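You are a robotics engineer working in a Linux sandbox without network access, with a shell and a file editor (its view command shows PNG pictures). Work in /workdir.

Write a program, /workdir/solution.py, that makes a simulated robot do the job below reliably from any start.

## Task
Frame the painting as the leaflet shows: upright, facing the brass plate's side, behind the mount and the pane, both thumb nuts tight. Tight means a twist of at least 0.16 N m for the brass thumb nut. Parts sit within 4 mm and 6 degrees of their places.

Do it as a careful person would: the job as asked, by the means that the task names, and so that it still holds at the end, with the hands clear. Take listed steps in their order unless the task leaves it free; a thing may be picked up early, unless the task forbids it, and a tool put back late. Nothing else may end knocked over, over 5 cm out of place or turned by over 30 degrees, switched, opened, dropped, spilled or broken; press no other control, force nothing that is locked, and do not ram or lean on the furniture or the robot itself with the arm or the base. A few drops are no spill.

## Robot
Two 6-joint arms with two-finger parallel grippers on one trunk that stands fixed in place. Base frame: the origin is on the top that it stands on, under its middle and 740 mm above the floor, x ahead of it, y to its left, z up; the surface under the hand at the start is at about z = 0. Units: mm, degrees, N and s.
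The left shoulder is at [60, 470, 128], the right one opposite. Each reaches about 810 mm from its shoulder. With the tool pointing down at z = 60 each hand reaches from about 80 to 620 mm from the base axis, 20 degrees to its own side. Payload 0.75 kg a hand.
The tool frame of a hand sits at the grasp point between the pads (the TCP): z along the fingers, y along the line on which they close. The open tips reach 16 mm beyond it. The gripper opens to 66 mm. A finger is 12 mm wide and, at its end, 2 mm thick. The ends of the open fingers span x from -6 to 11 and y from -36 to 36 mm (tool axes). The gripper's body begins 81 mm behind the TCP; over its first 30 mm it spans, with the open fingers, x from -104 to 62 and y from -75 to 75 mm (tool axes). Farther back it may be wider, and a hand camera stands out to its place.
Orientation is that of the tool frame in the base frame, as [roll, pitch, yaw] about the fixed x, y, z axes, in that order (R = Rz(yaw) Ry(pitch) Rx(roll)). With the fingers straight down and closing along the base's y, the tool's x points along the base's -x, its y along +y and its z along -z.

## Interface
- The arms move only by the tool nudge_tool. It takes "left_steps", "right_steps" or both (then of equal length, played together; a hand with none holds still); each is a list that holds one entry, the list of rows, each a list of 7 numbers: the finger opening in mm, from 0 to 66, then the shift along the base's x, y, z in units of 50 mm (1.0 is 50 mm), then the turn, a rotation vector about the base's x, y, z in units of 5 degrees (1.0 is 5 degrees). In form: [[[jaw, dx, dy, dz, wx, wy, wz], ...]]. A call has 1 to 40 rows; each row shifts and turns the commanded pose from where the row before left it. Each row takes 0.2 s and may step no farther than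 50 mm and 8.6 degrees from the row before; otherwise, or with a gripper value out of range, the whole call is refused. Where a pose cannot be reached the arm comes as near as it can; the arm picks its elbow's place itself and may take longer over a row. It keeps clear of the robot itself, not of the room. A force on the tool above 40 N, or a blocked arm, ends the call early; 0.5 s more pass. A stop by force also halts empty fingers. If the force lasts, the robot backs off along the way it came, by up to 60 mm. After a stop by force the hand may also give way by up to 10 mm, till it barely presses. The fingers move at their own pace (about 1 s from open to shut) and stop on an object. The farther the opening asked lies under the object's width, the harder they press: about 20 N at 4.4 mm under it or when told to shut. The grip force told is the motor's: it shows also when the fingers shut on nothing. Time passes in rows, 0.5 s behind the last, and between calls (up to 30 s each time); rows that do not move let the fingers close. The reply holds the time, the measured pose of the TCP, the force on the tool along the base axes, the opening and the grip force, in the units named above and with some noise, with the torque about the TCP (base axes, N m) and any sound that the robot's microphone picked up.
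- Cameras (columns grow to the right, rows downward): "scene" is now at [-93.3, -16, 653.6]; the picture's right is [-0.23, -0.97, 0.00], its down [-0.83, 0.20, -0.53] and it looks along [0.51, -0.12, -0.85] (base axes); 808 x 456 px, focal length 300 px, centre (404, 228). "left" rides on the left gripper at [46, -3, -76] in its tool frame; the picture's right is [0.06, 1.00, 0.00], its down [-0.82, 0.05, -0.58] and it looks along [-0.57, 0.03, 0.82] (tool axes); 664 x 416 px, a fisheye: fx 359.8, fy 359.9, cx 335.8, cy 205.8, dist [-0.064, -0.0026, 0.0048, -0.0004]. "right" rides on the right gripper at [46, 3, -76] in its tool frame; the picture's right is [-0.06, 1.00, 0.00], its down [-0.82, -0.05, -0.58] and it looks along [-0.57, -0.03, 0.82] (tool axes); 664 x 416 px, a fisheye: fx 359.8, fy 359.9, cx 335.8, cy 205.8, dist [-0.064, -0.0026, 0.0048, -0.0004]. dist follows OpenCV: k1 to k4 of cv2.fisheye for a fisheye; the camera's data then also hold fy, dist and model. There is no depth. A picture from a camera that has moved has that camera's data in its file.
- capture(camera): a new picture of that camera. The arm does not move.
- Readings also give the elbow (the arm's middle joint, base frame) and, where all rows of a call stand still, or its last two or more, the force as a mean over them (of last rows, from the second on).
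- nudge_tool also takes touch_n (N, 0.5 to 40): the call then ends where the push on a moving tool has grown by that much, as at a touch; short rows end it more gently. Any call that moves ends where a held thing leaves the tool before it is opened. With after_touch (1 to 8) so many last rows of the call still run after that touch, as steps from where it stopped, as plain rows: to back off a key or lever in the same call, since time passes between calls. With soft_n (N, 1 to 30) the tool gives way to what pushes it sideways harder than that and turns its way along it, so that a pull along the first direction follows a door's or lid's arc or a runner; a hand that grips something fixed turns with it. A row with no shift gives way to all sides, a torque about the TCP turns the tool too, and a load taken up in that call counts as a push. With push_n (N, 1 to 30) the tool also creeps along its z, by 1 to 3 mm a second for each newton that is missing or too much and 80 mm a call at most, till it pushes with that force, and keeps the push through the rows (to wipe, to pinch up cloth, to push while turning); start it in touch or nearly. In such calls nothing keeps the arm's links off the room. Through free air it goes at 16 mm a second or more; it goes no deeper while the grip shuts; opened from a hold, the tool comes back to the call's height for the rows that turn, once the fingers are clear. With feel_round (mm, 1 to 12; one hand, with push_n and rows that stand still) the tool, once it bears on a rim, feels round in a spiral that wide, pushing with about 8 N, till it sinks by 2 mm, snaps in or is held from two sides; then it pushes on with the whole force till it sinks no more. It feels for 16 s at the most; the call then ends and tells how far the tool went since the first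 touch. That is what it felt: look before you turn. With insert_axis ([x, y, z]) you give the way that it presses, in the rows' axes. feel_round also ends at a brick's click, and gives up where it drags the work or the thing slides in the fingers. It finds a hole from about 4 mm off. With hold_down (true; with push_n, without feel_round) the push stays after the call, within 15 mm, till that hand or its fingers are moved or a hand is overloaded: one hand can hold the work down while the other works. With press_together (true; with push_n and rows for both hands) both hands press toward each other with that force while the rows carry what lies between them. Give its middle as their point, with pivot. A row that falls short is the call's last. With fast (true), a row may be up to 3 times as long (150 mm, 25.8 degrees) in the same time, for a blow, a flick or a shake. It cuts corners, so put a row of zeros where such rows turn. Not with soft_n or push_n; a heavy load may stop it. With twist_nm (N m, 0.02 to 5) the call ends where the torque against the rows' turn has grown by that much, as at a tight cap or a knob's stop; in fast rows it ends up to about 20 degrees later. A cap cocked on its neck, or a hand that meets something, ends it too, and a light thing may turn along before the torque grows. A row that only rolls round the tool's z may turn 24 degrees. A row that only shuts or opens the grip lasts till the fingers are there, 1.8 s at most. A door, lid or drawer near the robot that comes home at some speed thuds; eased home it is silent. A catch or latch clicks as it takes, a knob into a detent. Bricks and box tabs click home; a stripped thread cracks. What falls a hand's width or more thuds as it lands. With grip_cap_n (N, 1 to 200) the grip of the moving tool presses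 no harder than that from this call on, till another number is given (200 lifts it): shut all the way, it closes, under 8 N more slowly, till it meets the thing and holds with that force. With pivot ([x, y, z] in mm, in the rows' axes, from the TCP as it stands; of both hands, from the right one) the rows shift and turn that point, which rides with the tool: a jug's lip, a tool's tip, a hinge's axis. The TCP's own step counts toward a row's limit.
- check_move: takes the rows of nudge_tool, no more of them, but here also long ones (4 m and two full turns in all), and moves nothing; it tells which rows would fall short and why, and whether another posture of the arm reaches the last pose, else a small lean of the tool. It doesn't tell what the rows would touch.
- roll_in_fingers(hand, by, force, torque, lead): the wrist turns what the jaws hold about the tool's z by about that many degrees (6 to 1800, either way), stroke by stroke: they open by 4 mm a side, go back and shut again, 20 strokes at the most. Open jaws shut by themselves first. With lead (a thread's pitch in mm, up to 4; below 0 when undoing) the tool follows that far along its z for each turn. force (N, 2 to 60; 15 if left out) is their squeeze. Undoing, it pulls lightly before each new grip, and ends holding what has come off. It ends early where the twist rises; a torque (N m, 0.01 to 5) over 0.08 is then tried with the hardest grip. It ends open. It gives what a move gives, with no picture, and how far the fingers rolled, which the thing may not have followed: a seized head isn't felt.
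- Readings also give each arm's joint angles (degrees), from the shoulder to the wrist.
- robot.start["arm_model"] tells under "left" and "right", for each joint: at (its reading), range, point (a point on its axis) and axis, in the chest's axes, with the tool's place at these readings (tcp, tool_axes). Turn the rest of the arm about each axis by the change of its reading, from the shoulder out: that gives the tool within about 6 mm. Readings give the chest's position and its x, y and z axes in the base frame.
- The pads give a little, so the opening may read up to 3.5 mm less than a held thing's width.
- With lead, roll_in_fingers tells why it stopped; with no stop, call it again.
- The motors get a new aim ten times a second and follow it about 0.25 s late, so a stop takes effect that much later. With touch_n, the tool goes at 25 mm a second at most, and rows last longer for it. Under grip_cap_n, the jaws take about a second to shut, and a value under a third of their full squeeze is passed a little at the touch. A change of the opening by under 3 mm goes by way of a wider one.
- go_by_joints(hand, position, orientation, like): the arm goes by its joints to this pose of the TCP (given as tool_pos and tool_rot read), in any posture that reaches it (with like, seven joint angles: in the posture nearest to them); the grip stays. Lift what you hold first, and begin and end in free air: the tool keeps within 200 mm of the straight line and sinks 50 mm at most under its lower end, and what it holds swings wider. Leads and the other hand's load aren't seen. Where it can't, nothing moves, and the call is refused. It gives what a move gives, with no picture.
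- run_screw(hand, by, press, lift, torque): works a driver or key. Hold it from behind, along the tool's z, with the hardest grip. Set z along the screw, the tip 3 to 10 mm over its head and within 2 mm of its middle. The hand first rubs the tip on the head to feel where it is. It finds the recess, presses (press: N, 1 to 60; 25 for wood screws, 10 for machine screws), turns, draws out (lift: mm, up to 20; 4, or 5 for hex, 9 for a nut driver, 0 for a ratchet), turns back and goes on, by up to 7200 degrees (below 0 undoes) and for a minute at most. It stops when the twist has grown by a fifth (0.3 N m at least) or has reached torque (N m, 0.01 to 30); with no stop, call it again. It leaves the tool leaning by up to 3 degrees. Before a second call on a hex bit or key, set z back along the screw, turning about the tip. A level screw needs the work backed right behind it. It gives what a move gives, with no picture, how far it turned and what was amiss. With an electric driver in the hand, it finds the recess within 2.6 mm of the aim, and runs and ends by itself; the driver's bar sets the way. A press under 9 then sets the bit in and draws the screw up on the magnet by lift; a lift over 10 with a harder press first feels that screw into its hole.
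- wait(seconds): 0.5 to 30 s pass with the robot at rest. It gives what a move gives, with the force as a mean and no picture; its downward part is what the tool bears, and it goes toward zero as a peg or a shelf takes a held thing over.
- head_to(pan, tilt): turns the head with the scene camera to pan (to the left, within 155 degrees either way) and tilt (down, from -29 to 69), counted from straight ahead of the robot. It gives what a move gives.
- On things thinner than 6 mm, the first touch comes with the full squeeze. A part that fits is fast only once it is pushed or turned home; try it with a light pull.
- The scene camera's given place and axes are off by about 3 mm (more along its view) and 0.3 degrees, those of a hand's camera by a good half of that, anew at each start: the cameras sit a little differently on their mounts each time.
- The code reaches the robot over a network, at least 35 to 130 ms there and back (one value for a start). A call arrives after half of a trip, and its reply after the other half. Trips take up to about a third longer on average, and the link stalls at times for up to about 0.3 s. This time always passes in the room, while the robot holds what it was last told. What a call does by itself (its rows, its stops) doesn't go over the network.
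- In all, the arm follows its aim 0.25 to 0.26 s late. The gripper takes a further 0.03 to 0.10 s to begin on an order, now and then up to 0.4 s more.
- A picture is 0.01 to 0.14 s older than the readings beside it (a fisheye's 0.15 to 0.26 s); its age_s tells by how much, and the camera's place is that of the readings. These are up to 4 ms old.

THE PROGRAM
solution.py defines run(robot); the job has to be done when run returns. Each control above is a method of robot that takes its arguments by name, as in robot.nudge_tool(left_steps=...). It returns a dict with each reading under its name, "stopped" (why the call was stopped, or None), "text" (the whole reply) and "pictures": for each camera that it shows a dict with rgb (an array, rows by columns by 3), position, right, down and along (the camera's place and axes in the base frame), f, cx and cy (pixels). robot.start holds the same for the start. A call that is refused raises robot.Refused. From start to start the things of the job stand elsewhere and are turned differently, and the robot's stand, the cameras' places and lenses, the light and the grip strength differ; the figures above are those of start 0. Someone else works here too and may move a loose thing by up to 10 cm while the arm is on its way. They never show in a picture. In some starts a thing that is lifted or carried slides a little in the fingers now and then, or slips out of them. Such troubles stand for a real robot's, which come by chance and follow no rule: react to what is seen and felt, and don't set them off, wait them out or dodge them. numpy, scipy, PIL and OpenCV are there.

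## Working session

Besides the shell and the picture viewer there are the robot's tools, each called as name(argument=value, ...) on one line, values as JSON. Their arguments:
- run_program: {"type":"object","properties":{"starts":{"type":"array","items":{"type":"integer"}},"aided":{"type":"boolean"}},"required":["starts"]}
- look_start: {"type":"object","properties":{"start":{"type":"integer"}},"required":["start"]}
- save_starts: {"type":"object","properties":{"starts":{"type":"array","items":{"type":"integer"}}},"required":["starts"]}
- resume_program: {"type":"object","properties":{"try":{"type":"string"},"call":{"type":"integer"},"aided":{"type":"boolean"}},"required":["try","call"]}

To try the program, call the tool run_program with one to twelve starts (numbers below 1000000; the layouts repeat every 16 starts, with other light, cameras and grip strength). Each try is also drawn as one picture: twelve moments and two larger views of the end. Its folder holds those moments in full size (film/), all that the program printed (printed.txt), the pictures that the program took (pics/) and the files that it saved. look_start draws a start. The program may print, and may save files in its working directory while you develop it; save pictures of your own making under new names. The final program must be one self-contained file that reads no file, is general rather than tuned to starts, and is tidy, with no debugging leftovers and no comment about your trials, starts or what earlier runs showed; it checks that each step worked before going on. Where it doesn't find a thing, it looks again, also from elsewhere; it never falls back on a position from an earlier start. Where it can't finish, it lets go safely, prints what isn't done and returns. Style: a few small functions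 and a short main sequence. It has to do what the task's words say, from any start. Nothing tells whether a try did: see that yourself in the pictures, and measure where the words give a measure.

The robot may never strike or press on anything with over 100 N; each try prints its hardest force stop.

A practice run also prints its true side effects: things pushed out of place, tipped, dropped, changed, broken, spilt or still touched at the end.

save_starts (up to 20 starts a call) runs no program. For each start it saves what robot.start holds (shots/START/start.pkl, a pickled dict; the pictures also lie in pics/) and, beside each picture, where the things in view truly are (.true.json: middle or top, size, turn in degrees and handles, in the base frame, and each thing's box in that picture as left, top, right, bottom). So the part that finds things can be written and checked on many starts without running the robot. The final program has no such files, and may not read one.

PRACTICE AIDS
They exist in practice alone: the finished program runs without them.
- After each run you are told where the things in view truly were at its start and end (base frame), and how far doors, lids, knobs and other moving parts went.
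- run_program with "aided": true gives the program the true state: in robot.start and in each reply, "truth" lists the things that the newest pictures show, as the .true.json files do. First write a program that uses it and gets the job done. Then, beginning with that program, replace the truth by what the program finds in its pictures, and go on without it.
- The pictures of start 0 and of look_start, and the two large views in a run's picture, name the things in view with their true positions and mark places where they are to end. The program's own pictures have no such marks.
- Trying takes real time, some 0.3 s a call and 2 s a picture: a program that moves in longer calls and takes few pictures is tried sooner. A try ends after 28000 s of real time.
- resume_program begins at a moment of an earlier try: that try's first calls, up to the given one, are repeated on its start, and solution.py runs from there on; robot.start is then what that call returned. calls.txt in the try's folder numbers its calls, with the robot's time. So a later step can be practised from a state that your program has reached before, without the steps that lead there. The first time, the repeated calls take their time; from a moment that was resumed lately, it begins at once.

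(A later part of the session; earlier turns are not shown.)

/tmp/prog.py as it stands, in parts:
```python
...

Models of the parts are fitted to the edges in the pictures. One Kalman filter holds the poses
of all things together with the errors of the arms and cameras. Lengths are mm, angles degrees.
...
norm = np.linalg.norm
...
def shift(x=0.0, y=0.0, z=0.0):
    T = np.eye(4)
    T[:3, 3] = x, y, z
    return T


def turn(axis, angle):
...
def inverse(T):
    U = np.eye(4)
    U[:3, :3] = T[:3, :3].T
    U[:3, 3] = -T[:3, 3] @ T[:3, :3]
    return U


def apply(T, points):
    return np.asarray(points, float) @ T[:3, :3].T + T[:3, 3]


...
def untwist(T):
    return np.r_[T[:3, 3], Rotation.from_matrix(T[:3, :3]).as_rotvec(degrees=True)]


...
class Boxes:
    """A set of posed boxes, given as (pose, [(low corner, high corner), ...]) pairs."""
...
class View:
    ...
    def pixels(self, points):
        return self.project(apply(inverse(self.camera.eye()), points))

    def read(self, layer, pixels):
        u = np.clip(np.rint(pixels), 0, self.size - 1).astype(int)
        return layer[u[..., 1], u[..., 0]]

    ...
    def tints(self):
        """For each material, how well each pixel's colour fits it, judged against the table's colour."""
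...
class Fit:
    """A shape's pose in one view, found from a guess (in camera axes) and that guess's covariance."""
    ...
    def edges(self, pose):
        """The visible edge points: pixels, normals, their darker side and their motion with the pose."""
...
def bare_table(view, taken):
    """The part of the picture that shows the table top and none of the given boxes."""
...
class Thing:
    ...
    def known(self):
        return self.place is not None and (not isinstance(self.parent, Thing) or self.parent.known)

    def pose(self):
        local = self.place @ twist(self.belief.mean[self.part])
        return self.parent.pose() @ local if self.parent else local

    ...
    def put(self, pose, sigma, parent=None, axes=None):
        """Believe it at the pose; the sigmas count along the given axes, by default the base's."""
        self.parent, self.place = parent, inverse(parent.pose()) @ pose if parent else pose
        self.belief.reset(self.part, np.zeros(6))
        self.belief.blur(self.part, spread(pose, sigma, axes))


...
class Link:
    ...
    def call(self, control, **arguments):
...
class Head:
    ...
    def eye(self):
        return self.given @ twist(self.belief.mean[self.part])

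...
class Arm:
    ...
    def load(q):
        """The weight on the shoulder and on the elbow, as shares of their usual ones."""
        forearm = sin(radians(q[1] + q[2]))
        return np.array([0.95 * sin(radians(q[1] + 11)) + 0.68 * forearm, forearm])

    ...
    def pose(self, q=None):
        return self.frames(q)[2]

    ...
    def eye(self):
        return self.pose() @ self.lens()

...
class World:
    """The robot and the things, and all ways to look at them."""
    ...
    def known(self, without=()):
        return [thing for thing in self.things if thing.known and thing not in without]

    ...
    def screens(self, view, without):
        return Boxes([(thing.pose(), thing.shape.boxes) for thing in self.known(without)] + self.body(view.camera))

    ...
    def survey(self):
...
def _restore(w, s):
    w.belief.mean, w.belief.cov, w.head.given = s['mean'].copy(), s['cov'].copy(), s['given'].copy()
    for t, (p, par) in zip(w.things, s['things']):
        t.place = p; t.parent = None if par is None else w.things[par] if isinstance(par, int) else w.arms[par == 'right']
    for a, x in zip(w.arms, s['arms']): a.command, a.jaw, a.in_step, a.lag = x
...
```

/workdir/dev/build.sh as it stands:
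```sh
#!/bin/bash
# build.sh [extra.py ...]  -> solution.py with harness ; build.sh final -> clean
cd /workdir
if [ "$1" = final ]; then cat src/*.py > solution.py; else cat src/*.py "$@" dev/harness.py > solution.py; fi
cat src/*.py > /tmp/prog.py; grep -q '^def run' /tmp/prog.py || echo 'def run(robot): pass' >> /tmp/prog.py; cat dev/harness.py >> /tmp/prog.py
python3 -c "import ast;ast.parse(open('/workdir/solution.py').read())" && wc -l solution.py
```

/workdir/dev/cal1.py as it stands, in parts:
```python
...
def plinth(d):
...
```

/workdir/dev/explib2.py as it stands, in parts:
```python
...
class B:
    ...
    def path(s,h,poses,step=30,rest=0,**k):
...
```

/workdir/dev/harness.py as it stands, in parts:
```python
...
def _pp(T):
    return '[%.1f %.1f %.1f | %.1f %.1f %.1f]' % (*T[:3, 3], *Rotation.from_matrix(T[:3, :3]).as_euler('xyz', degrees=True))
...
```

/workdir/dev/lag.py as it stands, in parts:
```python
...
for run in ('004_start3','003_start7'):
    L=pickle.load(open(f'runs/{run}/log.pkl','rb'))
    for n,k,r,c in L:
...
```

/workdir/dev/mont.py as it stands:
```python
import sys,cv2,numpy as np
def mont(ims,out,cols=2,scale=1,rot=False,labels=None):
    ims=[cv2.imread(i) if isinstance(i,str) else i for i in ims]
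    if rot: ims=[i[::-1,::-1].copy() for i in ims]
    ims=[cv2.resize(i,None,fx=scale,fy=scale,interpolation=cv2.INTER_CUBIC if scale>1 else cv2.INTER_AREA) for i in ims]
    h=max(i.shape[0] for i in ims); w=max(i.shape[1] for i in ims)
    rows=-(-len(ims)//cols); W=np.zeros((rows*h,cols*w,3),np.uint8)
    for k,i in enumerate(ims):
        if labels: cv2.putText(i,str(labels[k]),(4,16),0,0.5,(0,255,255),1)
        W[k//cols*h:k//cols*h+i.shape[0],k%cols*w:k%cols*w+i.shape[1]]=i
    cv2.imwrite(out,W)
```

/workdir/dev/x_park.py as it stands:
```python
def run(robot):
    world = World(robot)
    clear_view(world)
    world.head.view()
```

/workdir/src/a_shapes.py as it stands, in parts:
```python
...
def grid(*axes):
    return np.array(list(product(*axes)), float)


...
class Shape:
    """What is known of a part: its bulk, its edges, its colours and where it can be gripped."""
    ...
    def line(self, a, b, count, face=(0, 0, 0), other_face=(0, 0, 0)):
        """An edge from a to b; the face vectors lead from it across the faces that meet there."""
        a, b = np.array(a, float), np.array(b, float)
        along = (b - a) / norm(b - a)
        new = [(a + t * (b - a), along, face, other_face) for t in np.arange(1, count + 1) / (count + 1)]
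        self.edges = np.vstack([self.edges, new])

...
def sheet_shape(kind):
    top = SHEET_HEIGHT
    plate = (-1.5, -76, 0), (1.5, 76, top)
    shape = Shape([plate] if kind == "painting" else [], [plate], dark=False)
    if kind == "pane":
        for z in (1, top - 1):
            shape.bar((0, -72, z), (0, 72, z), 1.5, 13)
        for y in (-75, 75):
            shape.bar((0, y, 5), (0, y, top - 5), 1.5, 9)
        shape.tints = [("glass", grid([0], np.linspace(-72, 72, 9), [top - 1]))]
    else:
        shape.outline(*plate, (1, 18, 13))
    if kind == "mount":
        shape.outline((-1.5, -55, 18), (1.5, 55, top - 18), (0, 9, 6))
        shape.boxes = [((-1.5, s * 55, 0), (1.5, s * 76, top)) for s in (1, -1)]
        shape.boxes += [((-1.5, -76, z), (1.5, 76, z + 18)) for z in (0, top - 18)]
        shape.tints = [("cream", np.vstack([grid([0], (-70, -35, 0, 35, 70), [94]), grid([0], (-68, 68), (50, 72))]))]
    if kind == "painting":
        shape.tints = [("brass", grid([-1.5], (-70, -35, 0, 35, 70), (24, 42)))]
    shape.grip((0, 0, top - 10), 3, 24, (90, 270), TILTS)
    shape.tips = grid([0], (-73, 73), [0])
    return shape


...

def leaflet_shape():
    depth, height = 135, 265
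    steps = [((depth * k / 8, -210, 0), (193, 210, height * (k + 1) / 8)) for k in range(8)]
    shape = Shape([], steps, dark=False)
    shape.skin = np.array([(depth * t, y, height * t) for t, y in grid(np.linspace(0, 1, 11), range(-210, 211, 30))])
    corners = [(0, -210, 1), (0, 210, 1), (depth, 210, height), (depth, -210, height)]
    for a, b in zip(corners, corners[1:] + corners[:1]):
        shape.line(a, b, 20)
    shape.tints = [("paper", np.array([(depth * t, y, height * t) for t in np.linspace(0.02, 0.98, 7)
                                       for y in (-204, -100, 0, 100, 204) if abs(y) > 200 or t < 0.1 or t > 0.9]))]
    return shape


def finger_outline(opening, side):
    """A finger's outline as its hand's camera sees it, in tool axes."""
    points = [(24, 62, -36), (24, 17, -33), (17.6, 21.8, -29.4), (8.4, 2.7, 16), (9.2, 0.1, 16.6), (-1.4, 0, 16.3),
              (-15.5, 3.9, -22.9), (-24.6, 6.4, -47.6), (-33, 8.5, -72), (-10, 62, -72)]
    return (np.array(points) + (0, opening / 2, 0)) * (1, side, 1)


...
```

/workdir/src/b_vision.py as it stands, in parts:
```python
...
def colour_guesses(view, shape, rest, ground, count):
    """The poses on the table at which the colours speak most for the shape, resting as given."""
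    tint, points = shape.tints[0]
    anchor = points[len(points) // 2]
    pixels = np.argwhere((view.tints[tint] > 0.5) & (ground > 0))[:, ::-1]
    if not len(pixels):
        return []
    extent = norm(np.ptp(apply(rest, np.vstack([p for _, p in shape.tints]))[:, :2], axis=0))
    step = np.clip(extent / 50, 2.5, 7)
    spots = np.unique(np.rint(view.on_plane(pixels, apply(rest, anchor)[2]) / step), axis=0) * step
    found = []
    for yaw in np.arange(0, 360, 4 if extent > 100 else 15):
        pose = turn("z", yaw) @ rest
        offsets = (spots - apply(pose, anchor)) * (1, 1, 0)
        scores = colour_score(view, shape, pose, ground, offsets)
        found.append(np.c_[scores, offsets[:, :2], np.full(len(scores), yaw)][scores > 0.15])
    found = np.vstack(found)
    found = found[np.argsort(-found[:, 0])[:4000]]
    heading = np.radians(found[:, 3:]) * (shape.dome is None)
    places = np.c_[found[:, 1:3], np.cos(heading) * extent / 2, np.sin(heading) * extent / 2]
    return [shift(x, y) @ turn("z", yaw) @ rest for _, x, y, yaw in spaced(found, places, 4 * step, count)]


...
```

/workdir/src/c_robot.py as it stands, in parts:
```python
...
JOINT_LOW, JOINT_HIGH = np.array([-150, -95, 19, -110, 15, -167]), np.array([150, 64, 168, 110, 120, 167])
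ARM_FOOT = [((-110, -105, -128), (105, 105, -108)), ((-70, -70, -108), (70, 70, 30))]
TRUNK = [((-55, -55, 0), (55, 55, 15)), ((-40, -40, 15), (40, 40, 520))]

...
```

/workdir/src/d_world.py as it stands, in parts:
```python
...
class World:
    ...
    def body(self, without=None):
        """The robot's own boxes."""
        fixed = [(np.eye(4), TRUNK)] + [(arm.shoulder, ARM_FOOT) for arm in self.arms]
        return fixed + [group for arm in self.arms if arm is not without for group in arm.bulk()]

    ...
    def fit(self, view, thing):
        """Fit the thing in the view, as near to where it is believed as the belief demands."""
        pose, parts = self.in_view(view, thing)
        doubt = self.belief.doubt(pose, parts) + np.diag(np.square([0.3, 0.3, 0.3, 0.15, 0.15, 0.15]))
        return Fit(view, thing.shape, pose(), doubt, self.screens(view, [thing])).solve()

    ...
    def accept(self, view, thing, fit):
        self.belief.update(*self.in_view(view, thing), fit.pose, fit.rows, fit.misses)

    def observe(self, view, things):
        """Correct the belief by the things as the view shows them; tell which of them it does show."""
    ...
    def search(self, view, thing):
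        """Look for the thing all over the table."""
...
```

run_program(starts=[0,1,2,3,4,5,6,7,8,9,10,11], aided=true)

```text
start 0: the program ran to its end; ended at 13 s after 6 calls; force stops 0; side effects: none; picture: runs/006_start0/film.png
truly, at the start (base frame, mm): grooved frame side middle [234.0, -77.0, 52.0], turned 4.0 degrees; grooved frame side middle [134.0, -86.0, 52.0], turned 125.0 degrees; wheat field painting middle [362.0, 295.0, 65.0], turned -112.0 degrees; cream window mount middle [464.0, 254.0, 65.0], turned -112.0 degrees; clear pane middle [413.0, 274.0, 65.0], turned -112.0 degrees; frame top rail middle [257.0, -374.0, 11.0], turned -5.0 degrees; brass thumb nut middle [165.0, -209.0, 11.0], turned -72.0 degrees; brass thumb nut middle [366.0, -454.0, 11.0], turned 168.0 degrees; slotted block middle [413.0, 274.0, 15.0], turned -112.0 degrees; slate plinth middle [330.0, 50.0, 83.0], turned -90.0 degrees; leaflet middle [597.0, -237.0, 133.0], turned -98.0 degrees
truly, at the end (base frame, mm): grooved frame side middle [234.0, -77.0, 52.0], turned 4.0 degrees; grooved frame side middle [134.0, -86.0, 52.0], turned 125.0 degrees; wheat field painting middle [362.0, 295.0, 65.0], turned -112.0 degrees; cream window mount middle [464.0, 254.0, 65.0], turned -112.0 degrees; clear pane middle [413.0, 274.0, 65.0], turned -112.0 degrees; frame top rail middle [257.0, -374.0, 11.0], turned -5.0 degrees; brass thumb nut middle [165.0, -209.0, 11.0], turned -72.0 degrees; brass thumb nut middle [366.0, -454.0, 11.0], turned 168.0 degrees; slotted block middle [413.0, 274.0, 15.0], turned -112.0 degrees
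calls 6 cpu 0 troubles 0

start 1: the program ran to its end; ended at 12 s after 6 calls; force stops 0; side effects: none; picture: runs/006_start1/film.png
truly, at the start (base frame, mm): grooved frame side middle [160.0, -69.0, 52.0], turned 175.0 degrees; grooved frame side middle [278.0, -171.0, 52.0], turned 43.0 degrees; wheat field painting middle [266.0, 307.0, 65.0], turned -67.0 degrees; cream window mount middle [367.0, 351.0, 65.0], turned -67.0 degrees; clear pane middle [316.0, 329.0, 65.0], turned -67.0 degrees; frame top rail middle [179.0, 80.0, 11.0], turned -105.0 degrees; brass thumb nut middle [275.0, -288.0, 11.0], turned -116.0 degrees; brass thumb nut middle [360.0, -423.0, 11.0], turned -131.0 degrees; slate plinth middle [330.0, 100.0, 83.0], turned -90.0 degrees; slotted block middle [316.0, 329.0, 15.0], turned -67.0 degrees; leaflet middle [546.0, -280.0, 133.0], turned -106.0 degrees
truly, at the end (base frame, mm): grooved frame side middle [160.0, -69.0, 52.0], turned 175.0 degrees; grooved frame side middle [278.0, -171.0, 52.0], turned 43.0 degrees; wheat field painting middle [266.0, 307.0, 65.0], turned -67.0 degrees; cream window mount middle [367.0, 351.0, 65.0], turned -67.0 degrees; clear pane middle [316.0, 329.0, 65.0], turned -67.0 degrees; frame top rail middle [179.0, 80.0, 11.0], turned -105.0 degrees; brass thumb nut middle [275.0, -288.0, 11.0], turned -116.0 degrees; brass thumb nut middle [360.0, -423.0, 11.0], turned -131.0 degrees; slotted block middle [316.0, 329.0, 15.0], turned -67.0 degrees; leaflet middle [546.0, -280.0, 133.0], turned -106.0 degrees
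calls 6 cpu 0 troubles 0

start 2: the program ran to its end; ended at 12 s after 6 calls; force stops 0; side effects: none; picture: runs/006_start2/film.png
truly, at the start (base frame, mm): grooved frame side middle [284.0, -225.0, 52.0], turned 1.0 degrees; grooved frame side middle [300.0, -342.0, 52.0], turned 12.0 degrees; wheat field painting middle [230.0, 229.0, 65.0], turned -53.0 degrees; cream window mount middle [318.0, 295.0, 65.0], turned -53.0 degrees; clear pane middle [274.0, 262.0, 65.0], turned -53.0 degrees; frame top rail middle [390.0, -292.0, 11.0], turned -76.0 degrees; brass thumb nut middle [182.0, -265.0, 11.0], turned -16.0 degrees; brass thumb nut middle [234.0, -396.0, 11.0], turned -86.0 degrees; slate plinth middle [330.0, -50.0, 83.0], turned -90.0 degrees; slotted block middle [274.0, 262.0, 15.0], turned -53.0 degrees; leaflet middle [603.0, -388.0, 133.0], turned -95.0 degrees
truly, at the end (base frame, mm): grooved frame side middle [284.0, -225.0, 52.0], turned 1.0 degrees; grooved frame side middle [300.0, -342.0, 52.0], turned 12.0 degrees; wheat field painting middle [230.0, 229.0, 65.0], turned -53.0 degrees; cream window mount middle [318.0, 295.0, 65.0], turned -53.0 degrees; clear pane middle [274.0, 262.0, 65.0], turned -53.0 degrees; frame top rail middle [390.0, -292.0, 11.0], turned -76.0 degrees; brass thumb nut middle [182.0, -265.0, 11.0], turned -16.0 degrees; brass thumb nut middle [234.0, -396.0, 11.0], turned -86.0 degrees; slotted block middle [274.0, 262.0, 15.0], turned -53.0 degrees; leaflet middle [603.0, -388.0, 133.0], turned -95.0 degrees
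calls 6 cpu 0 troubles 0

start 3: the program ran to its end; ended at 12 s after 6 calls; force stops 0; side effects: none; picture: runs/006_start3/film.png
truly, at the start (base frame, mm): grooved frame side middle [203.0, -187.0, 52.0], turned 155.0 degrees; grooved frame side middle [126.0, -151.0, 52.0], turned 17.0 degrees; wheat field painting middle [167.0, 294.0, 65.0], turned -121.0 degrees; cream window mount middle [261.0, 237.0, 65.0], turned -121.0 degrees; clear pane middle [214.0, 265.0, 65.0], turned -121.0 degrees; frame top rail middle [346.0, -315.0, 11.0], turned 105.0 degrees; brass thumb nut middle [201.0, -321.0, 11.0], turned -80.0 degrees; brass thumb nut middle [191.0, -397.0, 11.0], turned 104.0 degrees; slate plinth middle [280.0, 0.0, 83.0], turned -90.0 degrees; leaflet middle [525.0, -235.0, 133.0], turned -89.0 degrees; slotted block middle [214.0, 265.0, 15.0], turned -121.0 degrees
truly, at the end (base frame, mm): grooved frame side middle [203.0, -187.0, 52.0], turned 155.0 degrees; grooved frame side middle [126.0, -151.0, 52.0], turned 17.0 degrees; wheat field painting middle [167.0, 294.0, 65.0], turned -121.0 degrees; cream window mount middle [261.0, 237.0, 65.0], turned -121.0 degrees; clear pane middle [214.0, 265.0, 65.0], turned -121.0 degrees; frame top rail middle [346.0, -315.0, 11.0], turned 105.0 degrees; brass thumb nut middle [201.0, -321.0, 11.0], turned -80.0 degrees; brass thumb nut middle [191.0, -397.0, 11.0], turned 104.0 degrees; slotted block middle [214.0, 265.0, 15.0], turned -121.0 degrees; leaflet middle [525.0, -235.0, 133.0], turned -89.0 degrees
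calls 6 cpu 0 troubles 0

start 4: the program ran to its end; ended at 13 s after 6 calls; force stops 0; side effects: none; picture: runs/006_start4/film.png
truly, at the start (base frame, mm): grooved frame side middle [334.0, -135.0, 52.0], turned 27.0 degrees; grooved frame side middle [294.0, -72.0, 52.0], turned 1.0 degrees; wheat field painting middle [412.0, 351.0, 65.0], turned -97.0 degrees; cream window mount middle [521.0, 337.0, 65.0], turned -97.0 degrees; clear pane middle [466.0, 344.0, 65.0], turned -97.0 degrees; frame top rail middle [388.0, -320.0, 11.0], turned -57.0 degrees; brass thumb nut middle [387.0, -130.0, 11.0], turned -38.0 degrees; brass thumb nut middle [212.0, -339.0, 11.0], turned 173.0 degrees; slate plinth middle [330.0, 100.0, 83.0], turned -90.0 degrees; slotted block middle [466.0, 344.0, 15.0], turned -97.0 degrees; leaflet middle [589.0, -239.0, 133.0], turned -89.0 degrees
truly, at the end (base frame, mm): grooved frame side middle [334.0, -135.0, 52.0], turned 27.0 degrees; grooved frame side middle [294.0, -72.0, 52.0], turned 1.0 degrees; wheat field painting middle [412.0, 351.0, 65.0], turned -97.0 degrees; cream window mount middle [521.0, 337.0, 65.0], turned -97.0 degrees; clear pane middle [466.0, 344.0, 65.0], turned -97.0 degrees; frame top rail middle [388.0, -320.0, 11.0], turned -57.0 degrees; brass thumb nut middle [387.0, -130.0, 11.0], turned -38.0 degrees; brass thumb nut middle [212.0, -339.0, 11.0], turned 173.0 degrees; slotted block middle [466.0, 344.0, 15.0], turned -97.0 degrees
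calls 6 cpu 0 troubles 0

start 5: the program ran to its end; ended at 12 s after 6 calls; force stops 0; side effects: none; picture: runs/006_start5/film.png
truly, at the start (base frame, mm): grooved frame side middle [196.0, -71.0, 52.0], turned -19.0 degrees; grooved frame side middle [119.0, -69.0, 52.0], turned 17.0 degrees; wheat field painting middle [209.0, 314.0, 65.0], turned -83.0 degrees; cream window mount middle [318.0, 326.0, 65.0], turned -83.0 degrees; clear pane middle [264.0, 320.0, 65.0], turned -83.0 degrees; frame top rail middle [394.0, -237.0, 11.0], turned 90.0 degrees; brass thumb nut middle [335.0, -177.0, 11.0], turned 82.0 degrees; brass thumb nut middle [331.0, -314.0, 11.0], turned 78.0 degrees; slate plinth middle [330.0, 100.0, 83.0], turned -90.0 degrees; slotted block middle [264.0, 320.0, 15.0], turned -83.0 degrees; leaflet middle [584.0, -268.0, 133.0], turned -78.0 degrees
truly, at the end (base frame, mm): grooved frame side middle [196.0, -71.0, 52.0], turned -19.0 degrees; grooved frame side middle [119.0, -69.0, 52.0], turned 17.0 degrees; wheat field painting middle [209.0, 314.0, 65.0], turned -83.0 degrees; cream window mount middle [318.0, 326.0, 65.0], turned -83.0 degrees; clear pane middle [264.0, 320.0, 65.0], turned -83.0 degrees; frame top rail middle [394.0, -237.0, 11.0], turned 90.0 degrees; brass thumb nut middle [335.0, -177.0, 11.0], turned 82.0 degrees; brass thumb nut middle [331.0, -314.0, 11.0], turned 78.0 degrees; slotted block middle [264.0, 320.0, 15.0], turned -83.0 degrees; leaflet middle [584.0, -268.0, 133.0], turned -78.0 degrees
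calls 6 cpu 0 troubles 0

start 6: the program ran to its end; ended at 12 s after 6 calls; force stops 0; side effects: none; picture: runs/006_start6/film.png
truly, at the start (base frame, mm): grooved frame side middle [167.0, 50.0, 52.0], turned -55.0 degrees; grooved frame side middle [142.0, -76.0, 52.0], turned 122.0 degrees; wheat field painting middle [340.0, 364.0, 65.0], turned -93.0 degrees; cream window mount middle [450.0, 357.0, 65.0], turned -93.0 degrees; clear pane middle [395.0, 361.0, 65.0], turned -93.0 degrees; frame top rail middle [369.0, -136.0, 11.0], turned 80.0 degrees; brass thumb nut middle [325.0, -276.0, 11.0], turned 31.0 degrees; brass thumb nut middle [215.0, -340.0, 11.0], turned -113.0 degrees; slate plinth middle [280.0, 100.0, 83.0], turned -90.0 degrees; slotted block middle [395.0, 361.0, 15.0], turned -93.0 degrees; leaflet middle [566.0, -252.0, 133.0], turned -89.0 degrees
truly, at the end (base frame, mm): grooved frame side middle [167.0, 50.0, 52.0], turned -55.0 degrees; grooved frame side middle [142.0, -76.0, 52.0], turned 122.0 degrees; wheat field painting middle [340.0, 364.0, 65.0], turned -93.0 degrees; cream window mount middle [450.0, 357.0, 65.0], turned -93.0 degrees; clear pane middle [395.0, 361.0, 65.0], turned -93.0 degrees; frame top rail middle [369.0, -136.0, 11.0], turned 80.0 degrees; brass thumb nut middle [325.0, -276.0, 11.0], turned 31.0 degrees; brass thumb nut middle [215.0, -340.0, 11.0], turned -113.0 degrees; slotted block middle [395.0, 361.0, 15.0], turned -93.0 degrees; leaflet middle [566.0, -252.0, 133.0], turned -89.0 degrees
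calls 6 cpu 0 troubles 0

start 7: the program ran to its end; ended at 9 s after 6 calls; force stops 0; side effects: none; picture: runs/006_start7/film.png
truly, at the start (base frame, mm): grooved frame side middle [163.0, 14.0, 52.0], turned 157.0 degrees; grooved frame side middle [223.0, -68.0, 52.0], turned 23.0 degrees; wheat field painting middle [321.0, 421.0, 65.0], turned -101.0 degrees; cream window mount middle [428.0, 400.0, 65.0], turned -101.0 degrees; clear pane middle [375.0, 410.0, 65.0], turned -101.0 degrees; frame top rail middle [345.0, -182.0, 11.0], turned 91.0 degrees; brass thumb nut middle [242.0, -122.0, 11.0], turned 2.0 degrees; brass thumb nut middle [350.0, -417.0, 11.0], turned 135.0 degrees; slotted block middle [375.0, 410.0, 15.0], turned -101.0 degrees; leaflet middle [522.0, -128.0, 133.0], turned -87.0 degrees; slate plinth middle [330.0, 100.0, 83.0], turned -90.0 degrees
truly, at the end (base frame, mm): grooved frame side middle [163.0, 14.0, 52.0], turned 157.0 degrees; grooved frame side middle [223.0, -68.0, 52.0], turned 23.0 degrees; wheat field painting middle [321.0, 421.0, 65.0], turned -101.0 degrees; cream window mount middle [428.0, 400.0, 65.0], turned -101.0 degrees; clear pane middle [375.0, 410.0, 65.0], turned -101.0 degrees; frame top rail middle [345.0, -182.0, 11.0], turned 91.0 degrees; brass thumb nut middle [242.0, -122.0, 11.0], turned 2.0 degrees; brass thumb nut middle [350.0, -417.0, 11.0], turned 135.0 degrees; slotted block middle [375.0, 410.0, 15.0], turned -101.0 degrees
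calls 6 cpu 0 troubles 0

start 8: the program ran to its end; ended at 13 s after 6 calls; force stops 0; side effects: none; picture: runs/006_start8/film.png
truly, at the start (base frame, mm): grooved frame side middle [95.0, -146.0, 52.0], turned -94.0 degrees; grooved frame side middle [226.0, -182.0, 52.0], turned -17.0 degrees; wheat field painting middle [216.0, 282.0, 65.0], turned -125.0 degrees; cream window mount middle [306.0, 218.0, 65.0], turned -125.0 degrees; clear pane middle [261.0, 250.0, 65.0], turned -125.0 degrees; frame top rail middle [326.0, -267.0, 11.0], turned 80.0 degrees; brass thumb nut middle [151.0, -272.0, 11.0], turned -101.0 degrees; brass thumb nut middle [215.0, -471.0, 11.0], turned 107.0 degrees; slotted block middle [261.0, 250.0, 15.0], turned -125.0 degrees; slate plinth middle [280.0, 0.0, 83.0], turned -90.0 degrees; leaflet middle [517.0, -256.0, 133.0], turned -84.0 degrees
truly, at the end (base frame, mm): grooved frame side middle [95.0, -146.0, 52.0], turned -94.0 degrees; grooved frame side middle [226.0, -182.0, 52.0], turned -17.0 degrees; wheat field painting middle [216.0, 282.0, 65.0], turned -125.0 degrees; cream window mount middle [306.0, 218.0, 65.0], turned -125.0 degrees; clear pane middle [261.0, 250.0, 65.0], turned -125.0 degrees; frame top rail middle [326.0, -267.0, 11.0], turned 80.0 degrees; brass thumb nut middle [151.0, -272.0, 11.0], turned -101.0 degrees; brass thumb nut middle [215.0, -471.0, 11.0], turned 107.0 degrees; slotted block middle [261.0, 250.0, 15.0], turned -125.0 degrees; leaflet middle [517.0, -256.0, 133.0], turned -84.0 degrees
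calls 6 cpu 0 troubles 0

start 9: the program ran to its end; ended at 12 s after 6 calls; force stops 0; side effects: none; picture: runs/006_start9/film.png
truly, at the start (base frame, mm): grooved frame side middle [236.0, -163.0, 52.0], turned 16.0 degrees; grooved frame side middle [195.0, -264.0, 52.0], turned -116.0 degrees; wheat field painting middle [115.0, 247.0, 65.0], turned -67.0 degrees; cream window mount middle [216.0, 290.0, 65.0], turned -67.0 degrees; clear pane middle [165.0, 268.0, 65.0], turned -67.0 degrees; frame top rail middle [103.0, -135.0, 11.0], turned -90.0 degrees; brass thumb nut middle [170.0, -368.0, 11.0], turned -32.0 degrees; brass thumb nut middle [298.0, -417.0, 11.0], turned 143.0 degrees; slate plinth middle [280.0, 0.0, 83.0], turned -90.0 degrees; leaflet middle [451.0, -372.0, 133.0], turned -87.0 degrees; slotted block middle [165.0, 268.0, 15.0], turned -67.0 degrees
truly, at the end (base frame, mm): grooved frame side middle [236.0, -163.0, 52.0], turned 16.0 degrees; grooved frame side middle [195.0, -264.0, 52.0], turned -116.0 degrees; wheat field painting middle [115.0, 247.0, 65.0], turned -67.0 degrees; cream window mount middle [216.0, 290.0, 65.0], turned -67.0 degrees; clear pane middle [165.0, 268.0, 65.0], turned -67.0 degrees; frame top rail middle [103.0, -135.0, 11.0], turned -90.0 degrees; brass thumb nut middle [170.0, -368.0, 11.0], turned -32.0 degrees; brass thumb nut middle [298.0, -417.0, 11.0], turned 143.0 degrees; leaflet middle [451.0, -372.0, 133.0], turned -87.0 degrees; slotted block middle [165.0, 268.0, 15.0], turned -67.0 degrees
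calls 6 cpu 0 troubles 0

start 10: the program ran to its end; ended at 13 s after 6 calls; force stops 0; side effects: none; picture: runs/006_start10/film.png
truly, at the start (base frame, mm): grooved frame side middle [377.0, -119.0, 52.0], turned 112.0 degrees; grooved frame side middle [170.0, -140.0, 52.0], turned -90.0 degrees; wheat field painting middle [251.0, 419.0, 65.0], turned -125.0 degrees; cream window mount middle [341.0, 357.0, 65.0], turned -125.0 degrees; clear pane middle [296.0, 388.0, 65.0], turned -125.0 degrees; frame top rail middle [462.0, 37.0, 11.0], turned 85.0 degrees; brass thumb nut middle [370.0, -299.0, 11.0], turned -121.0 degrees; brass thumb nut middle [401.0, -222.0, 11.0], turned -29.0 degrees; slate plinth middle [330.0, 100.0, 83.0], turned -90.0 degrees; slotted block middle [296.0, 388.0, 15.0], turned -125.0 degrees; leaflet middle [611.0, -243.0, 133.0], turned -89.0 degrees
truly, at the end (base frame, mm): grooved frame side middle [377.0, -119.0, 52.0], turned 112.0 degrees; grooved frame side middle [170.0, -140.0, 52.0], turned -90.0 degrees; wheat field painting middle [251.0, 419.0, 65.0], turned -125.0 degrees; cream window mount middle [341.0, 357.0, 65.0], turned -125.0 degrees; clear pane middle [296.0, 388.0, 65.0], turned -125.0 degrees; frame top rail middle [462.0, 37.0, 11.0], turned 85.0 degrees; brass thumb nut middle [370.0, -299.0, 11.0], turned -121.0 degrees; brass thumb nut middle [401.0, -222.0, 11.0], turned -29.0 degrees; slotted block middle [296.0, 388.0, 15.0], turned -125.0 degrees
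calls 6 cpu 0 troubles 0

start 11: the program ran to its end; ended at 13 s after 6 calls; force stops 0; side effects: none; picture: runs/006_start11/film.png
truly, at the start (base frame, mm): grooved frame side middle [340.0, -267.0, 52.0], turned 174.0 degrees; grooved frame side middle [295.0, -266.0, 52.0], turned 6.0 degrees; wheat field painting middle [312.0, 203.0, 65.0], turned -65.0 degrees; cream window mount middle [411.0, 251.0, 65.0], turned -65.0 degrees; clear pane middle [362.0, 227.0, 65.0], turned -65.0 degrees; frame top rail middle [109.0, -150.0, 11.0], turned -50.0 degrees; brass thumb nut middle [339.0, -359.0, 11.0], turned -83.0 degrees; brass thumb nut middle [201.0, -388.0, 11.0], turned 103.0 degrees; slate plinth middle [330.0, -50.0, 83.0], turned -90.0 degrees; leaflet middle [572.0, -319.0, 133.0], turned -81.0 degrees; slotted block middle [362.0, 227.0, 15.0], turned -65.0 degrees
truly, at the end (base frame, mm): grooved frame side middle [340.0, -267.0, 52.0], turned 174.0 degrees; grooved frame side middle [295.0, -266.0, 52.0], turned 6.0 degrees; wheat field painting middle [312.0, 203.0, 65.0], turned -65.0 degrees; cream window mount middle [411.0, 251.0, 65.0], turned -65.0 degrees; clear pane middle [362.0, 227.0, 65.0], turned -65.0 degrees; frame top rail middle [109.0, -150.0, 11.0], turned -50.0 degrees; brass thumb nut middle [339.0, -359.0, 11.0], turned -83.0 degrees; brass thumb nut middle [201.0, -388.0, 11.0], turned 103.0 degrees; slotted block middle [362.0, 227.0, 15.0], turned -65.0 degrees; leaflet middle [572.0, -319.0, 133.0], turned -81.0 degrees
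calls 6 cpu 0 troubles 0
```

```bash
cd /workdir
cat runs/006_start0/trace.txt | head -8; ls runs/006_start0/pics; cat > dev/off.py <<'E'
import sys,pickle,glob,json,time; sys.path[:0]=['/tmp','/workdir/dev']
import prog; from prog import *; from prog import _restore,_pp
from mont import mont
def truth(start):
    T=json.load(open(f'/workdir/shots/{start%16}/pics/000_scene.true.json'))['things']; return [(t['name'].split()[-1],tpose(t)) for t in T]
def tpose(t):
    n=t['name'].split()[-1]; x,y,_=t['centre']; P=shift(x,y,t['foot_top_z'][0])@turn('z',t['yaw']+(0 if n=='side' else 90))
    return P@shift({'side':4,'leaflet':-96.5}.get(n,0))
class Run:
    def __init__(s,name):
        s.dir=glob.glob(f'/workdir/runs/{name}')[0]; s.log={e[0]:e for e in pickle.load(open(s.dir+'/log.pkl','rb'))}
        s.startno=int(s.dir.split('start')[1].split('_')[0]); s.start=pickle.load(open('/workdir/shots/0/start.pkl','rb'))
        s.caps=[i for i,e in s.log.items() if e[1]=='capture']
        s.files=[f for f in sorted(glob.glob(s.dir+'/pics/*.png'),key=lambda f:int(f.split('/')[-1].split('_')[0])) if not f.split('/')[-1].startswith('000')][-len(s.caps):]
    def pic(s,i):
        e=s.log[i]; p=dict(e[3]['pictures'][e[2]['camera']]); p['rgb']=cv2.imread(s.files[s.caps.index(i)])[...,::-1].copy(); return p
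    def world(s,i):
        w=World(s); st=s.log[i][4]; _restore(w,st); w.link.reading=st['reading']
        w.link.picture=lambda c:s.pic(i); return w
    def view(s,i,w=None):
        if w is None: w=s.world(i)
        else: w.link.reading=s.log[i][4]['reading']; w.link.picture=lambda c:s.pic(i)
        c=s.log[i][2]['camera']; v=(w.head if c=='scene' else w.arms[c=='right']).view(); v.rgb=s.pic(i)['rgb']; return w,v
def draw(w,v,things=None,scale=2,box=None,gain=1.3,fits=()):
    im=cv2.resize(np.clip(v.rgb[...,::-1]*gain,0,255).astype(np.uint8),None,fx=scale,fy=scale,interpolation=cv2.INTER_CUBIC)
    F=[]
    for t in (w.known() if things is None else things):
        F.append(Fit(v,t.shape,inverse(v.camera.eye())@t.pose(),np.eye(6),w.screens(v,[t])))
    for f in F+list(fits):
        for u in f.edges(f.pose)[0]: cv2.circle(im,tuple(np.rint(((u+.5)*scale-.5)*16).astype(int).tolist()),12,(0,255,0) if f in F else (255,0,255),-1,cv2.LINE_AA,4)
    if box is not None: b=(np.maximum(box,0)*scale).astype(int); im=im[b[1]:b[3],b[0]:b[2]]
    return im.copy()
def around(v,P,r): u=v.pixels(np.array(P,float)); return np.r_[u-r,u+r]
E
cat > dev/t_survey.py <<'E'
from off import *
for n in sys.argv[1:]:
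  for d in sorted(glob.glob('/workdir/runs/'+n),key=lambda d:int(d.split('start')[1])):
    R=Run(d.split('/')[-1]); w=R.world(R.caps[0]); Q={}
    old=w.search
    def s(v,t,*a,**k): r=old(v,t,*a,**k); Q[t]=r.quality if r else 0; return r
    w.search=s; t0=time.time(); w.survey(); out=[]
    for t in w.things:
        if t in w.sheets: continue
        if not t.known: out.append(t.name[-4:]+' MISSING'); continue
        D=min((untwist(inverse(T)@t.pose()) for k,T in truth(R.startno) if k==t.name.split()[-1]),key=lambda d:norm(d[:3]))
        yaw=0 if 'nut' in t.name else (D[5]+90)%180-90 if 'rail' in t.name else D[5]
        out.append('%s %.2f %.0f/%.0f'%(t.name[-4:],Q[t],norm(D[:2]),yaw))
    print(R.startno,'%.0fs'%(time.time()-t0),' | '.join(out))
E
cd dev && python3 t_survey.py '006*'
```

```text
1 go_by_joints {'hand': 'left', 'position': [357.8999999999999, 216.90000000000006, 221.8], 'orientation': [179.5, -0.4000000000000006, -179.99999999999997]} None 
2   move l 18 t 5.00 [260.2 485.8 302.7 | 180.0 -0.3 -175.6] lag [-0.65  1.11 -0.08  0.12  0.04 -0.03] w 66.00 F [7.7, -0.2, 5.9] 
3 go_by_joints {'hand': 'right', 'position': [352.19999999999993, -41.200000000000045, 222.19999999999996], 'orientation': [-179.8, -0.09999999999999377, -179.9]} None 
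4   move r 26 t 11.60 [257.5 -487.5 303.4 | -179.9 0.3 175.4] lag [ 0.13  0.31  0.33 -0.2   0.08 -0.29] w 66.00 F [-0.9, 0.6, -3.1] 
5 head_to {'pan': 0, 'tilt': 55} None 
6 capture scene
6 END plinth0
6 END leaflet1
000_left.json
000_left.png
000_right.json
000_right.png
000_scene.json
000_scene.png
008_scene.json
008_scene.png
0 4s inth MISSING | flet 0.71 14/-2 | lock 0.80 2/-0 | rail 0.90 4/0 | side MISSING | side MISSING |  nut 0.55 2/0 |  nut 0.49 5/0
1 6s inth 0.90 8/2 | flet 0.45 309/167 | lock 0.78 3/3 | rail MISSING | side 0.82 5/5 | side MISSING |  nut 0.64 10/0 |  nut 0.61 6/0
2 6s inth MISSING | flet 0.35 294/-171 | lock 0.82 4/0 | rail 0.88 5/1 | side 0.83 4/6 | side 0.75 4/1 |  nut 0.57 4/0 |  nut 0.53 4/0
3 5s inth MISSING | flet 0.64 290/-175 | lock 0.84 4/-1 | rail 0.91 4/-0 | side 0.88 4/-1 | side MISSING |  nut 0.58 5/0 |  nut 0.56 4/0
4 4s inth 0.84 13/-3 | flet 0.52 131/-149 | lock 0.64 12/-1 | rail 0.75 21/1 | side MISSING | side MISSING |  nut 0.48 11/0 |  nut MISSING
5 6s inth 0.87 10/-0 | flet 0.51 285/168 | lock 0.78 10/0 | rail 0.92 8/-1 | side MISSING | side MISSING |  nut 0.57 9/0 |  nut 0.67 7/0
6 5s inth 0.82 7/2 | flet 0.35 296/178 | lock 0.77 7/-1 | rail MISSING | side 0.50 204/47 | side MISSING |  nut 0.57 3/0 |  nut 0.52 5/0
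7 5s inth 0.89 2/0 | flet 0.75 288/-179 | lock 0.83 5/0 | rail 0.48 130/2 | side MISSING | side MISSING |  nut 0.71 4/0 |  nut 0.67 180/0
8 5s inth MISSING | flet 0.74 20/-2 | lock 0.84 4/-0 | rail 0.92 3/2 | side 0.67 7/-73 | side MISSING |  nut 0.56 2/0 |  nut 0.53 3/0
9 7s inth MISSING | flet 0.38 214/117 | lock 0.74 3/1 | rail MISSING | side 0.83 2/-0 | side 0.42 129/-63 |  nut 0.55 4/0 |  nut 0.62 3/0
10 3s inth 0.89 4/0 | flet 0.76 14/1 | lock MISSING | rail MISSING | side MISSING | side MISSING |  nut 0.54 7/0 |  nut 0.54 7/0
11 6s inth MISSING | flet 0.78 13/1 | lock 0.77 3/3 | rail MISSING | side 0.84 5/11 | side 0.59 185/-73 |  nut 0.61 4/0 |  nut 0.58 5/0
```

```bash
cd /workdir/dev && cat > t_tint.py <<'E'
from off import *
ims=[]
for n in sys.argv[1:]:
    R=Run(n); w,v=R.view(R.caps[0]); t=v.tints
    g=bare_table(v,Boxes(w.body()))
    col=dict(walnut=(0,0,255),brass=(0,255,255),slate=(255,0,0),paper=(255,255,255),glass=(0,255,0))
    im=sum(t[k][...,None]*np.array(c) for k,c in col.items())+g[...,None]*40
    ims+=[np.clip(v.rgb[60:360,130:660,::-1]*1.3,0,255).astype(np.uint8),np.clip(im,0,255).astype(np.uint8)[60:360,130:660]]
mont(ims,'../pics/a.png',2,1.3)
E
python3 t_tint.py 006_start0 006_start10 006_start9
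```

```text
(no output)
```

View /workdir/pics/a.png

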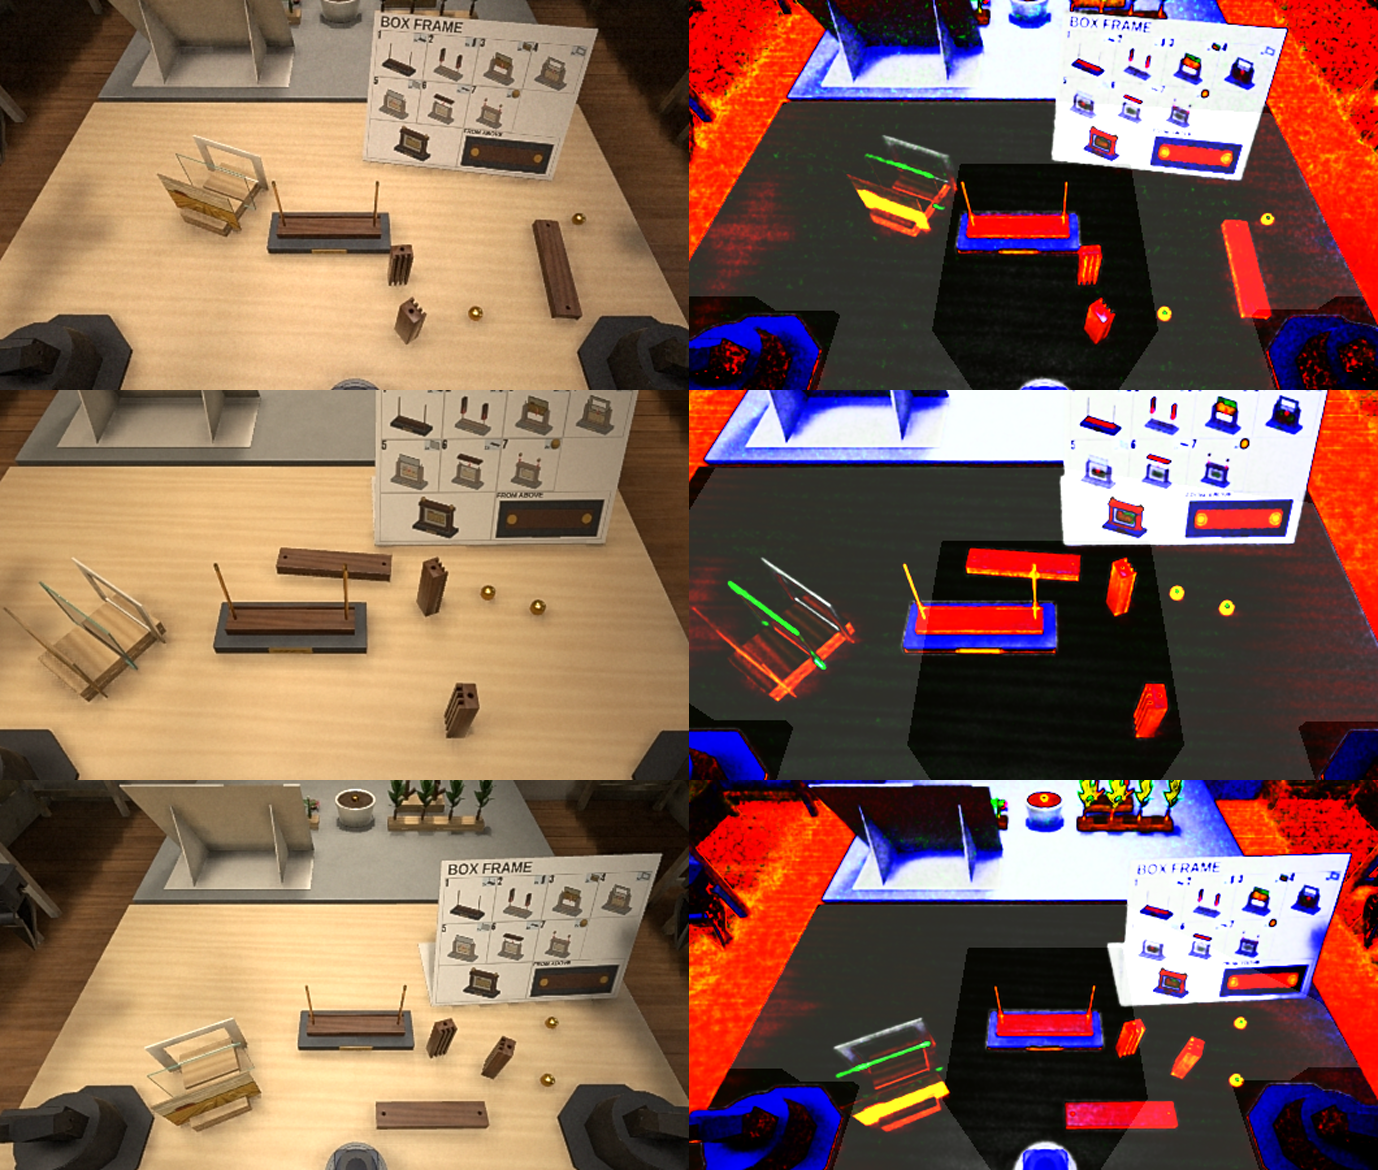

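```bash
cd /workdir && python3 - <<'E'
s=open('src/c_robot.py').read()
s=s.replace("TRUNK = [((-55, -55, 0), (55, 55, 15)), ((-40, -40, 15), (40, 40, 520))]","TRUNK = [((-55, -55, 0), (55, 55, 15)), ((-70, -35, 15), (35, 35, 130)), ((-130, -40, 130), (0, 40, 400))]")
s=s.replace("ARM_FOOT = [((-110, -105, -128), (105, 105, -108)), ((-70, -70, -108), (70, 70, 30))]","ARM_FOOT = [((-x, -y, -128), (x, y, top)) for x, y, top in ((105, 50, -108), (50, 105, -108), (78, 78, -108), (55, 55, 20))]")
open('src/c_robot.py','w').write(s)
E
dev/build.sh dev/x_park.py; cd dev; cat > t_leaf.py <<'E'
from off import *
for n in ('006_start0','006_start9','006_start8','006_start3'):
    R=Run(n); w,v=R.view(R.caps[0]); T=dict(truth(R.startno))
    for t,k in ((w.plinth,'plinth'),(w.rail,'rail')):
        t.put(T[k],(.3,.3,.1,.1,.1,.3)); w.observe(v,[t])
    L=T['leaflet']; w.leaflet.put(L,(10,5,1,.1,5,2),axes=L); f=w.fit(v,w.leaflet); w.accept(v,w.leaflet,f); print(f.quality,untwist(inverse(L)@w.leaflet.pose()))
    # rectify
    ts,ys=np.meshgrid(np.linspace(1.1,-.1,121),np.linspace(240,-240,161),indexing='ij')
    px=v.pixels(apply(w.leaflet.pose(),np.stack([135*ts,ys,265*ts],-1)))
    im=cv2.remap(v.tints['walnut'].astype(np.float32),px.astype(np.float32),None,1); m=(im>.5)&(ts<.3)&(ts>0)&(ys<0)&(ys>-205); print(ts[m].min(),ts[m].max(),ys[m].min(),ys[m].max())
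    im=cv2.remap(v.tints['paper'].astype(np.float32),px.astype(np.float32),None,1); print(ys[0][im[106]>.5][[0,-1]],ts[:,0][im[:,146]>.5][[0,-1]])
E
python3 t_leaf.py
```

```text
1114 solution.py
0.7016986333391299 [ 1.38 -2.82  0.24 -0.02  0.43  1.27]
0.09999999999999987 0.21999999999999997 -177.0 -21.0
[ 210. -210.] [ 1.01 -0.  ]
0.8482324919167452 [ 3.27 -1.5   0.36 -0.02  2.37 -1.02]
0.10999999999999988 0.21999999999999997 -177.0 -24.0
[ 213. -141.] [1.02 0.1 ]
0.689841250510197 [ 4.44 -1.7  -0.53 -0.    2.16 -1.65]
0.09999999999999987 0.21999999999999997 -177.0 -24.0
[ 213. -207.] [1.03 0.02]
0.7263943171304077 [ 4.22 -2.17 -0.21  0.    1.61 -0.95]
0.09999999999999987 0.21999999999999997 -177.0 -24.0
[ 210. -207.] [1.02 0.02]
```

```bash
cd /workdir && python3 - <<'E'
s=open('src/a_shapes.py').read()
a=s.index("def leaflet_shape"); b=s.index("def finger_outline")
s=s[:a]+'''def leaflet_shape():
    def on_page(heights, ys):
        return grid(heights, ys) @ np.array([(143, 0, 265), (0, 1, 0)])

    shape = Shape([], [((18 * k, -210, 0), (193, 210, 33 * (k + 1))) for k in range(8)], dark=False)
    shape.skin = on_page(np.linspace(0, 1, 11), range(-210, 211, 30))
    corners = on_page((0.003, 1), (-210, 210))
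    for a, b in ((0, 1), (1, 3), (3, 2), (2, 0)):
        shape.line(corners[a], corners[b], 20)
    shape.tints = [("walnut", on_page((0.13, 0.19), range(-140, -50, 20))),
                   ("paper", on_page((0.03, 0.3, 0.6, 0.9), (-204, 204))), ("paper", on_page([0.97], (-100, 0)))]
    return shape


'''+s[b:]
s=s.replace('''[("brass", grid([-1.5], (-70, -35, 0, 35, 70), (24, 42)))]''','''[("brass", grid([-1.5], (-70, -35, 0, 35, 70), [36]))]''')
open('src/a_shapes.py','w').write(s)
s=open('src/b_vision.py').read()
s=s.replace("[scores > 0.15])","[scores > -0.2])")
open('src/b_vision.py','w').write(s)
E
dev/build.sh dev/x_park.py; cd dev; python3 t_survey.py '006*'
```

```text
1115 solution.py
0 11s inth 0.90 5/-0 | flet 0.90 7/-1 | lock 0.80 7/-1 | rail 0.88 5/0 | side 0.82 3/-3 | side 0.79 3/-3 |  nut 0.54 4/0 |  nut 0.48 6/0
1 10s inth 0.92 4/1 | flet 0.91 7/-1 | lock 0.78 3/2 | rail 0.92 3/-1 | side 0.87 4/4 | side 0.90 3/-1 |  nut 0.59 5/0 |  nut 0.56 5/0
2 10s inth 0.90 7/1 | flet 0.83 11/0 | lock 0.84 7/0 | rail 0.89 7/0 | side 0.83 6/6 | side 0.75 7/1 |  nut 0.61 7/0 |  nut 0.55 7/0
3 10s inth 0.91 4/1 | flet 0.80 6/0 | lock 0.83 5/-1 | rail 0.90 2/1 | side 0.88 2/-3 | side 0.81 2/6 |  nut 0.56 2/0 |  nut 0.54 2/0
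4 11s inth 0.87 6/-0 | flet 0.78 8/3 | lock 0.79 7/-0 | rail 0.89 5/0 | side 0.79 4/-4 | side 0.80 5/7 |  nut 0.73 4/0 |  nut 0.73 3/0
5 9s inth 0.89 4/3 | flet 0.80 2/1 | lock 0.76 5/1 | rail 0.90 3/5 | side 0.88 2/3 | side 0.64 2/104 |  nut 0.56 3/0 |  nut 0.49 2/0
6 9s inth 0.87 7/-0 | flet 0.76 6/-1 | lock 0.77 7/-6 | rail 0.90 8/2 | side 0.81 7/-2 | side 0.79 7/-1 |  nut 0.55 8/0 |  nut 0.50 9/0
7 10s inth 0.89 4/-0 | flet 0.83 5/-1 | lock 0.83 5/-1 | rail 0.93 5/-1 | side 0.80 3/4 | side 0.76 5/10 |  nut 0.67 4/0 |  nut 0.61 4/0
8 9s inth 0.89 5/0 | flet 0.75 17/-3 | lock 0.84 5/0 | rail 0.93 5/0 | side 0.84 3/-0 | side 0.86 2/-0 |  nut 0.59 5/0 |  nut 0.54 4/0
9 9s inth 0.91 3/1 | flet 0.77 3/0 | lock 0.75 4/-1 | rail 0.90 4/0 | side 0.83 4/-1 | side 0.78 3/8 |  nut 0.55 3/0 |  nut 0.55 4/0
10 9s inth 0.87 4/-0 | flet 0.79 7/-5 | lock 0.77 4/0 | rail 0.93 5/0 | side 0.87 3/-2 | side 0.86 6/-4 |  nut 0.55 5/0 |  nut 0.54 6/0
11 11s inth 0.92 1/-2 | flet 0.80 2/-1 | lock 0.80 2/1 | rail 0.91 3/-0 | side 0.83 4/8 | side 0.80 3/-1 |  nut 0.59 4/0 |  nut 0.56 5/0
```

```bash
cd /workdir/dev; cat > /tmp/t.py <<'E'
from off import *
R=Run('006_start5'); w,v=R.view(R.caps[0])
f=w.search(v,w.plinth); print(_pp(w.head.given@f.pose),_pp(w.plinth.pose()),w.belief.mean[w.head.part],f.misses); print(f.rows)
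w=R.world(R.caps[0]); w.survey(); w,v=R.view(R.caps[0],w); print(w.belief.mean[w.head.part]); print([_pp(t.pose()) for t in w.things])
cv2.imwrite('../pics/a.png',draw(w,v,scale=3,box=(150,150,560,340)))
E
PYTHONPATH=. python3 /tmp/t.py
```

```text
Traceback (most recent call last):
  File "/tmp/t.py", line 1, in <module>
    from off import *
  File "/workdir/dev/off.py", line 2, in <module>
    import prog; from prog import *; from prog import _restore,_pp
    ^^^^^^^^^^^
  File "/tmp/prog.py", line 10, in <module>
    import cv2
ModuleNotFoundError: No module named 'cv2'
```

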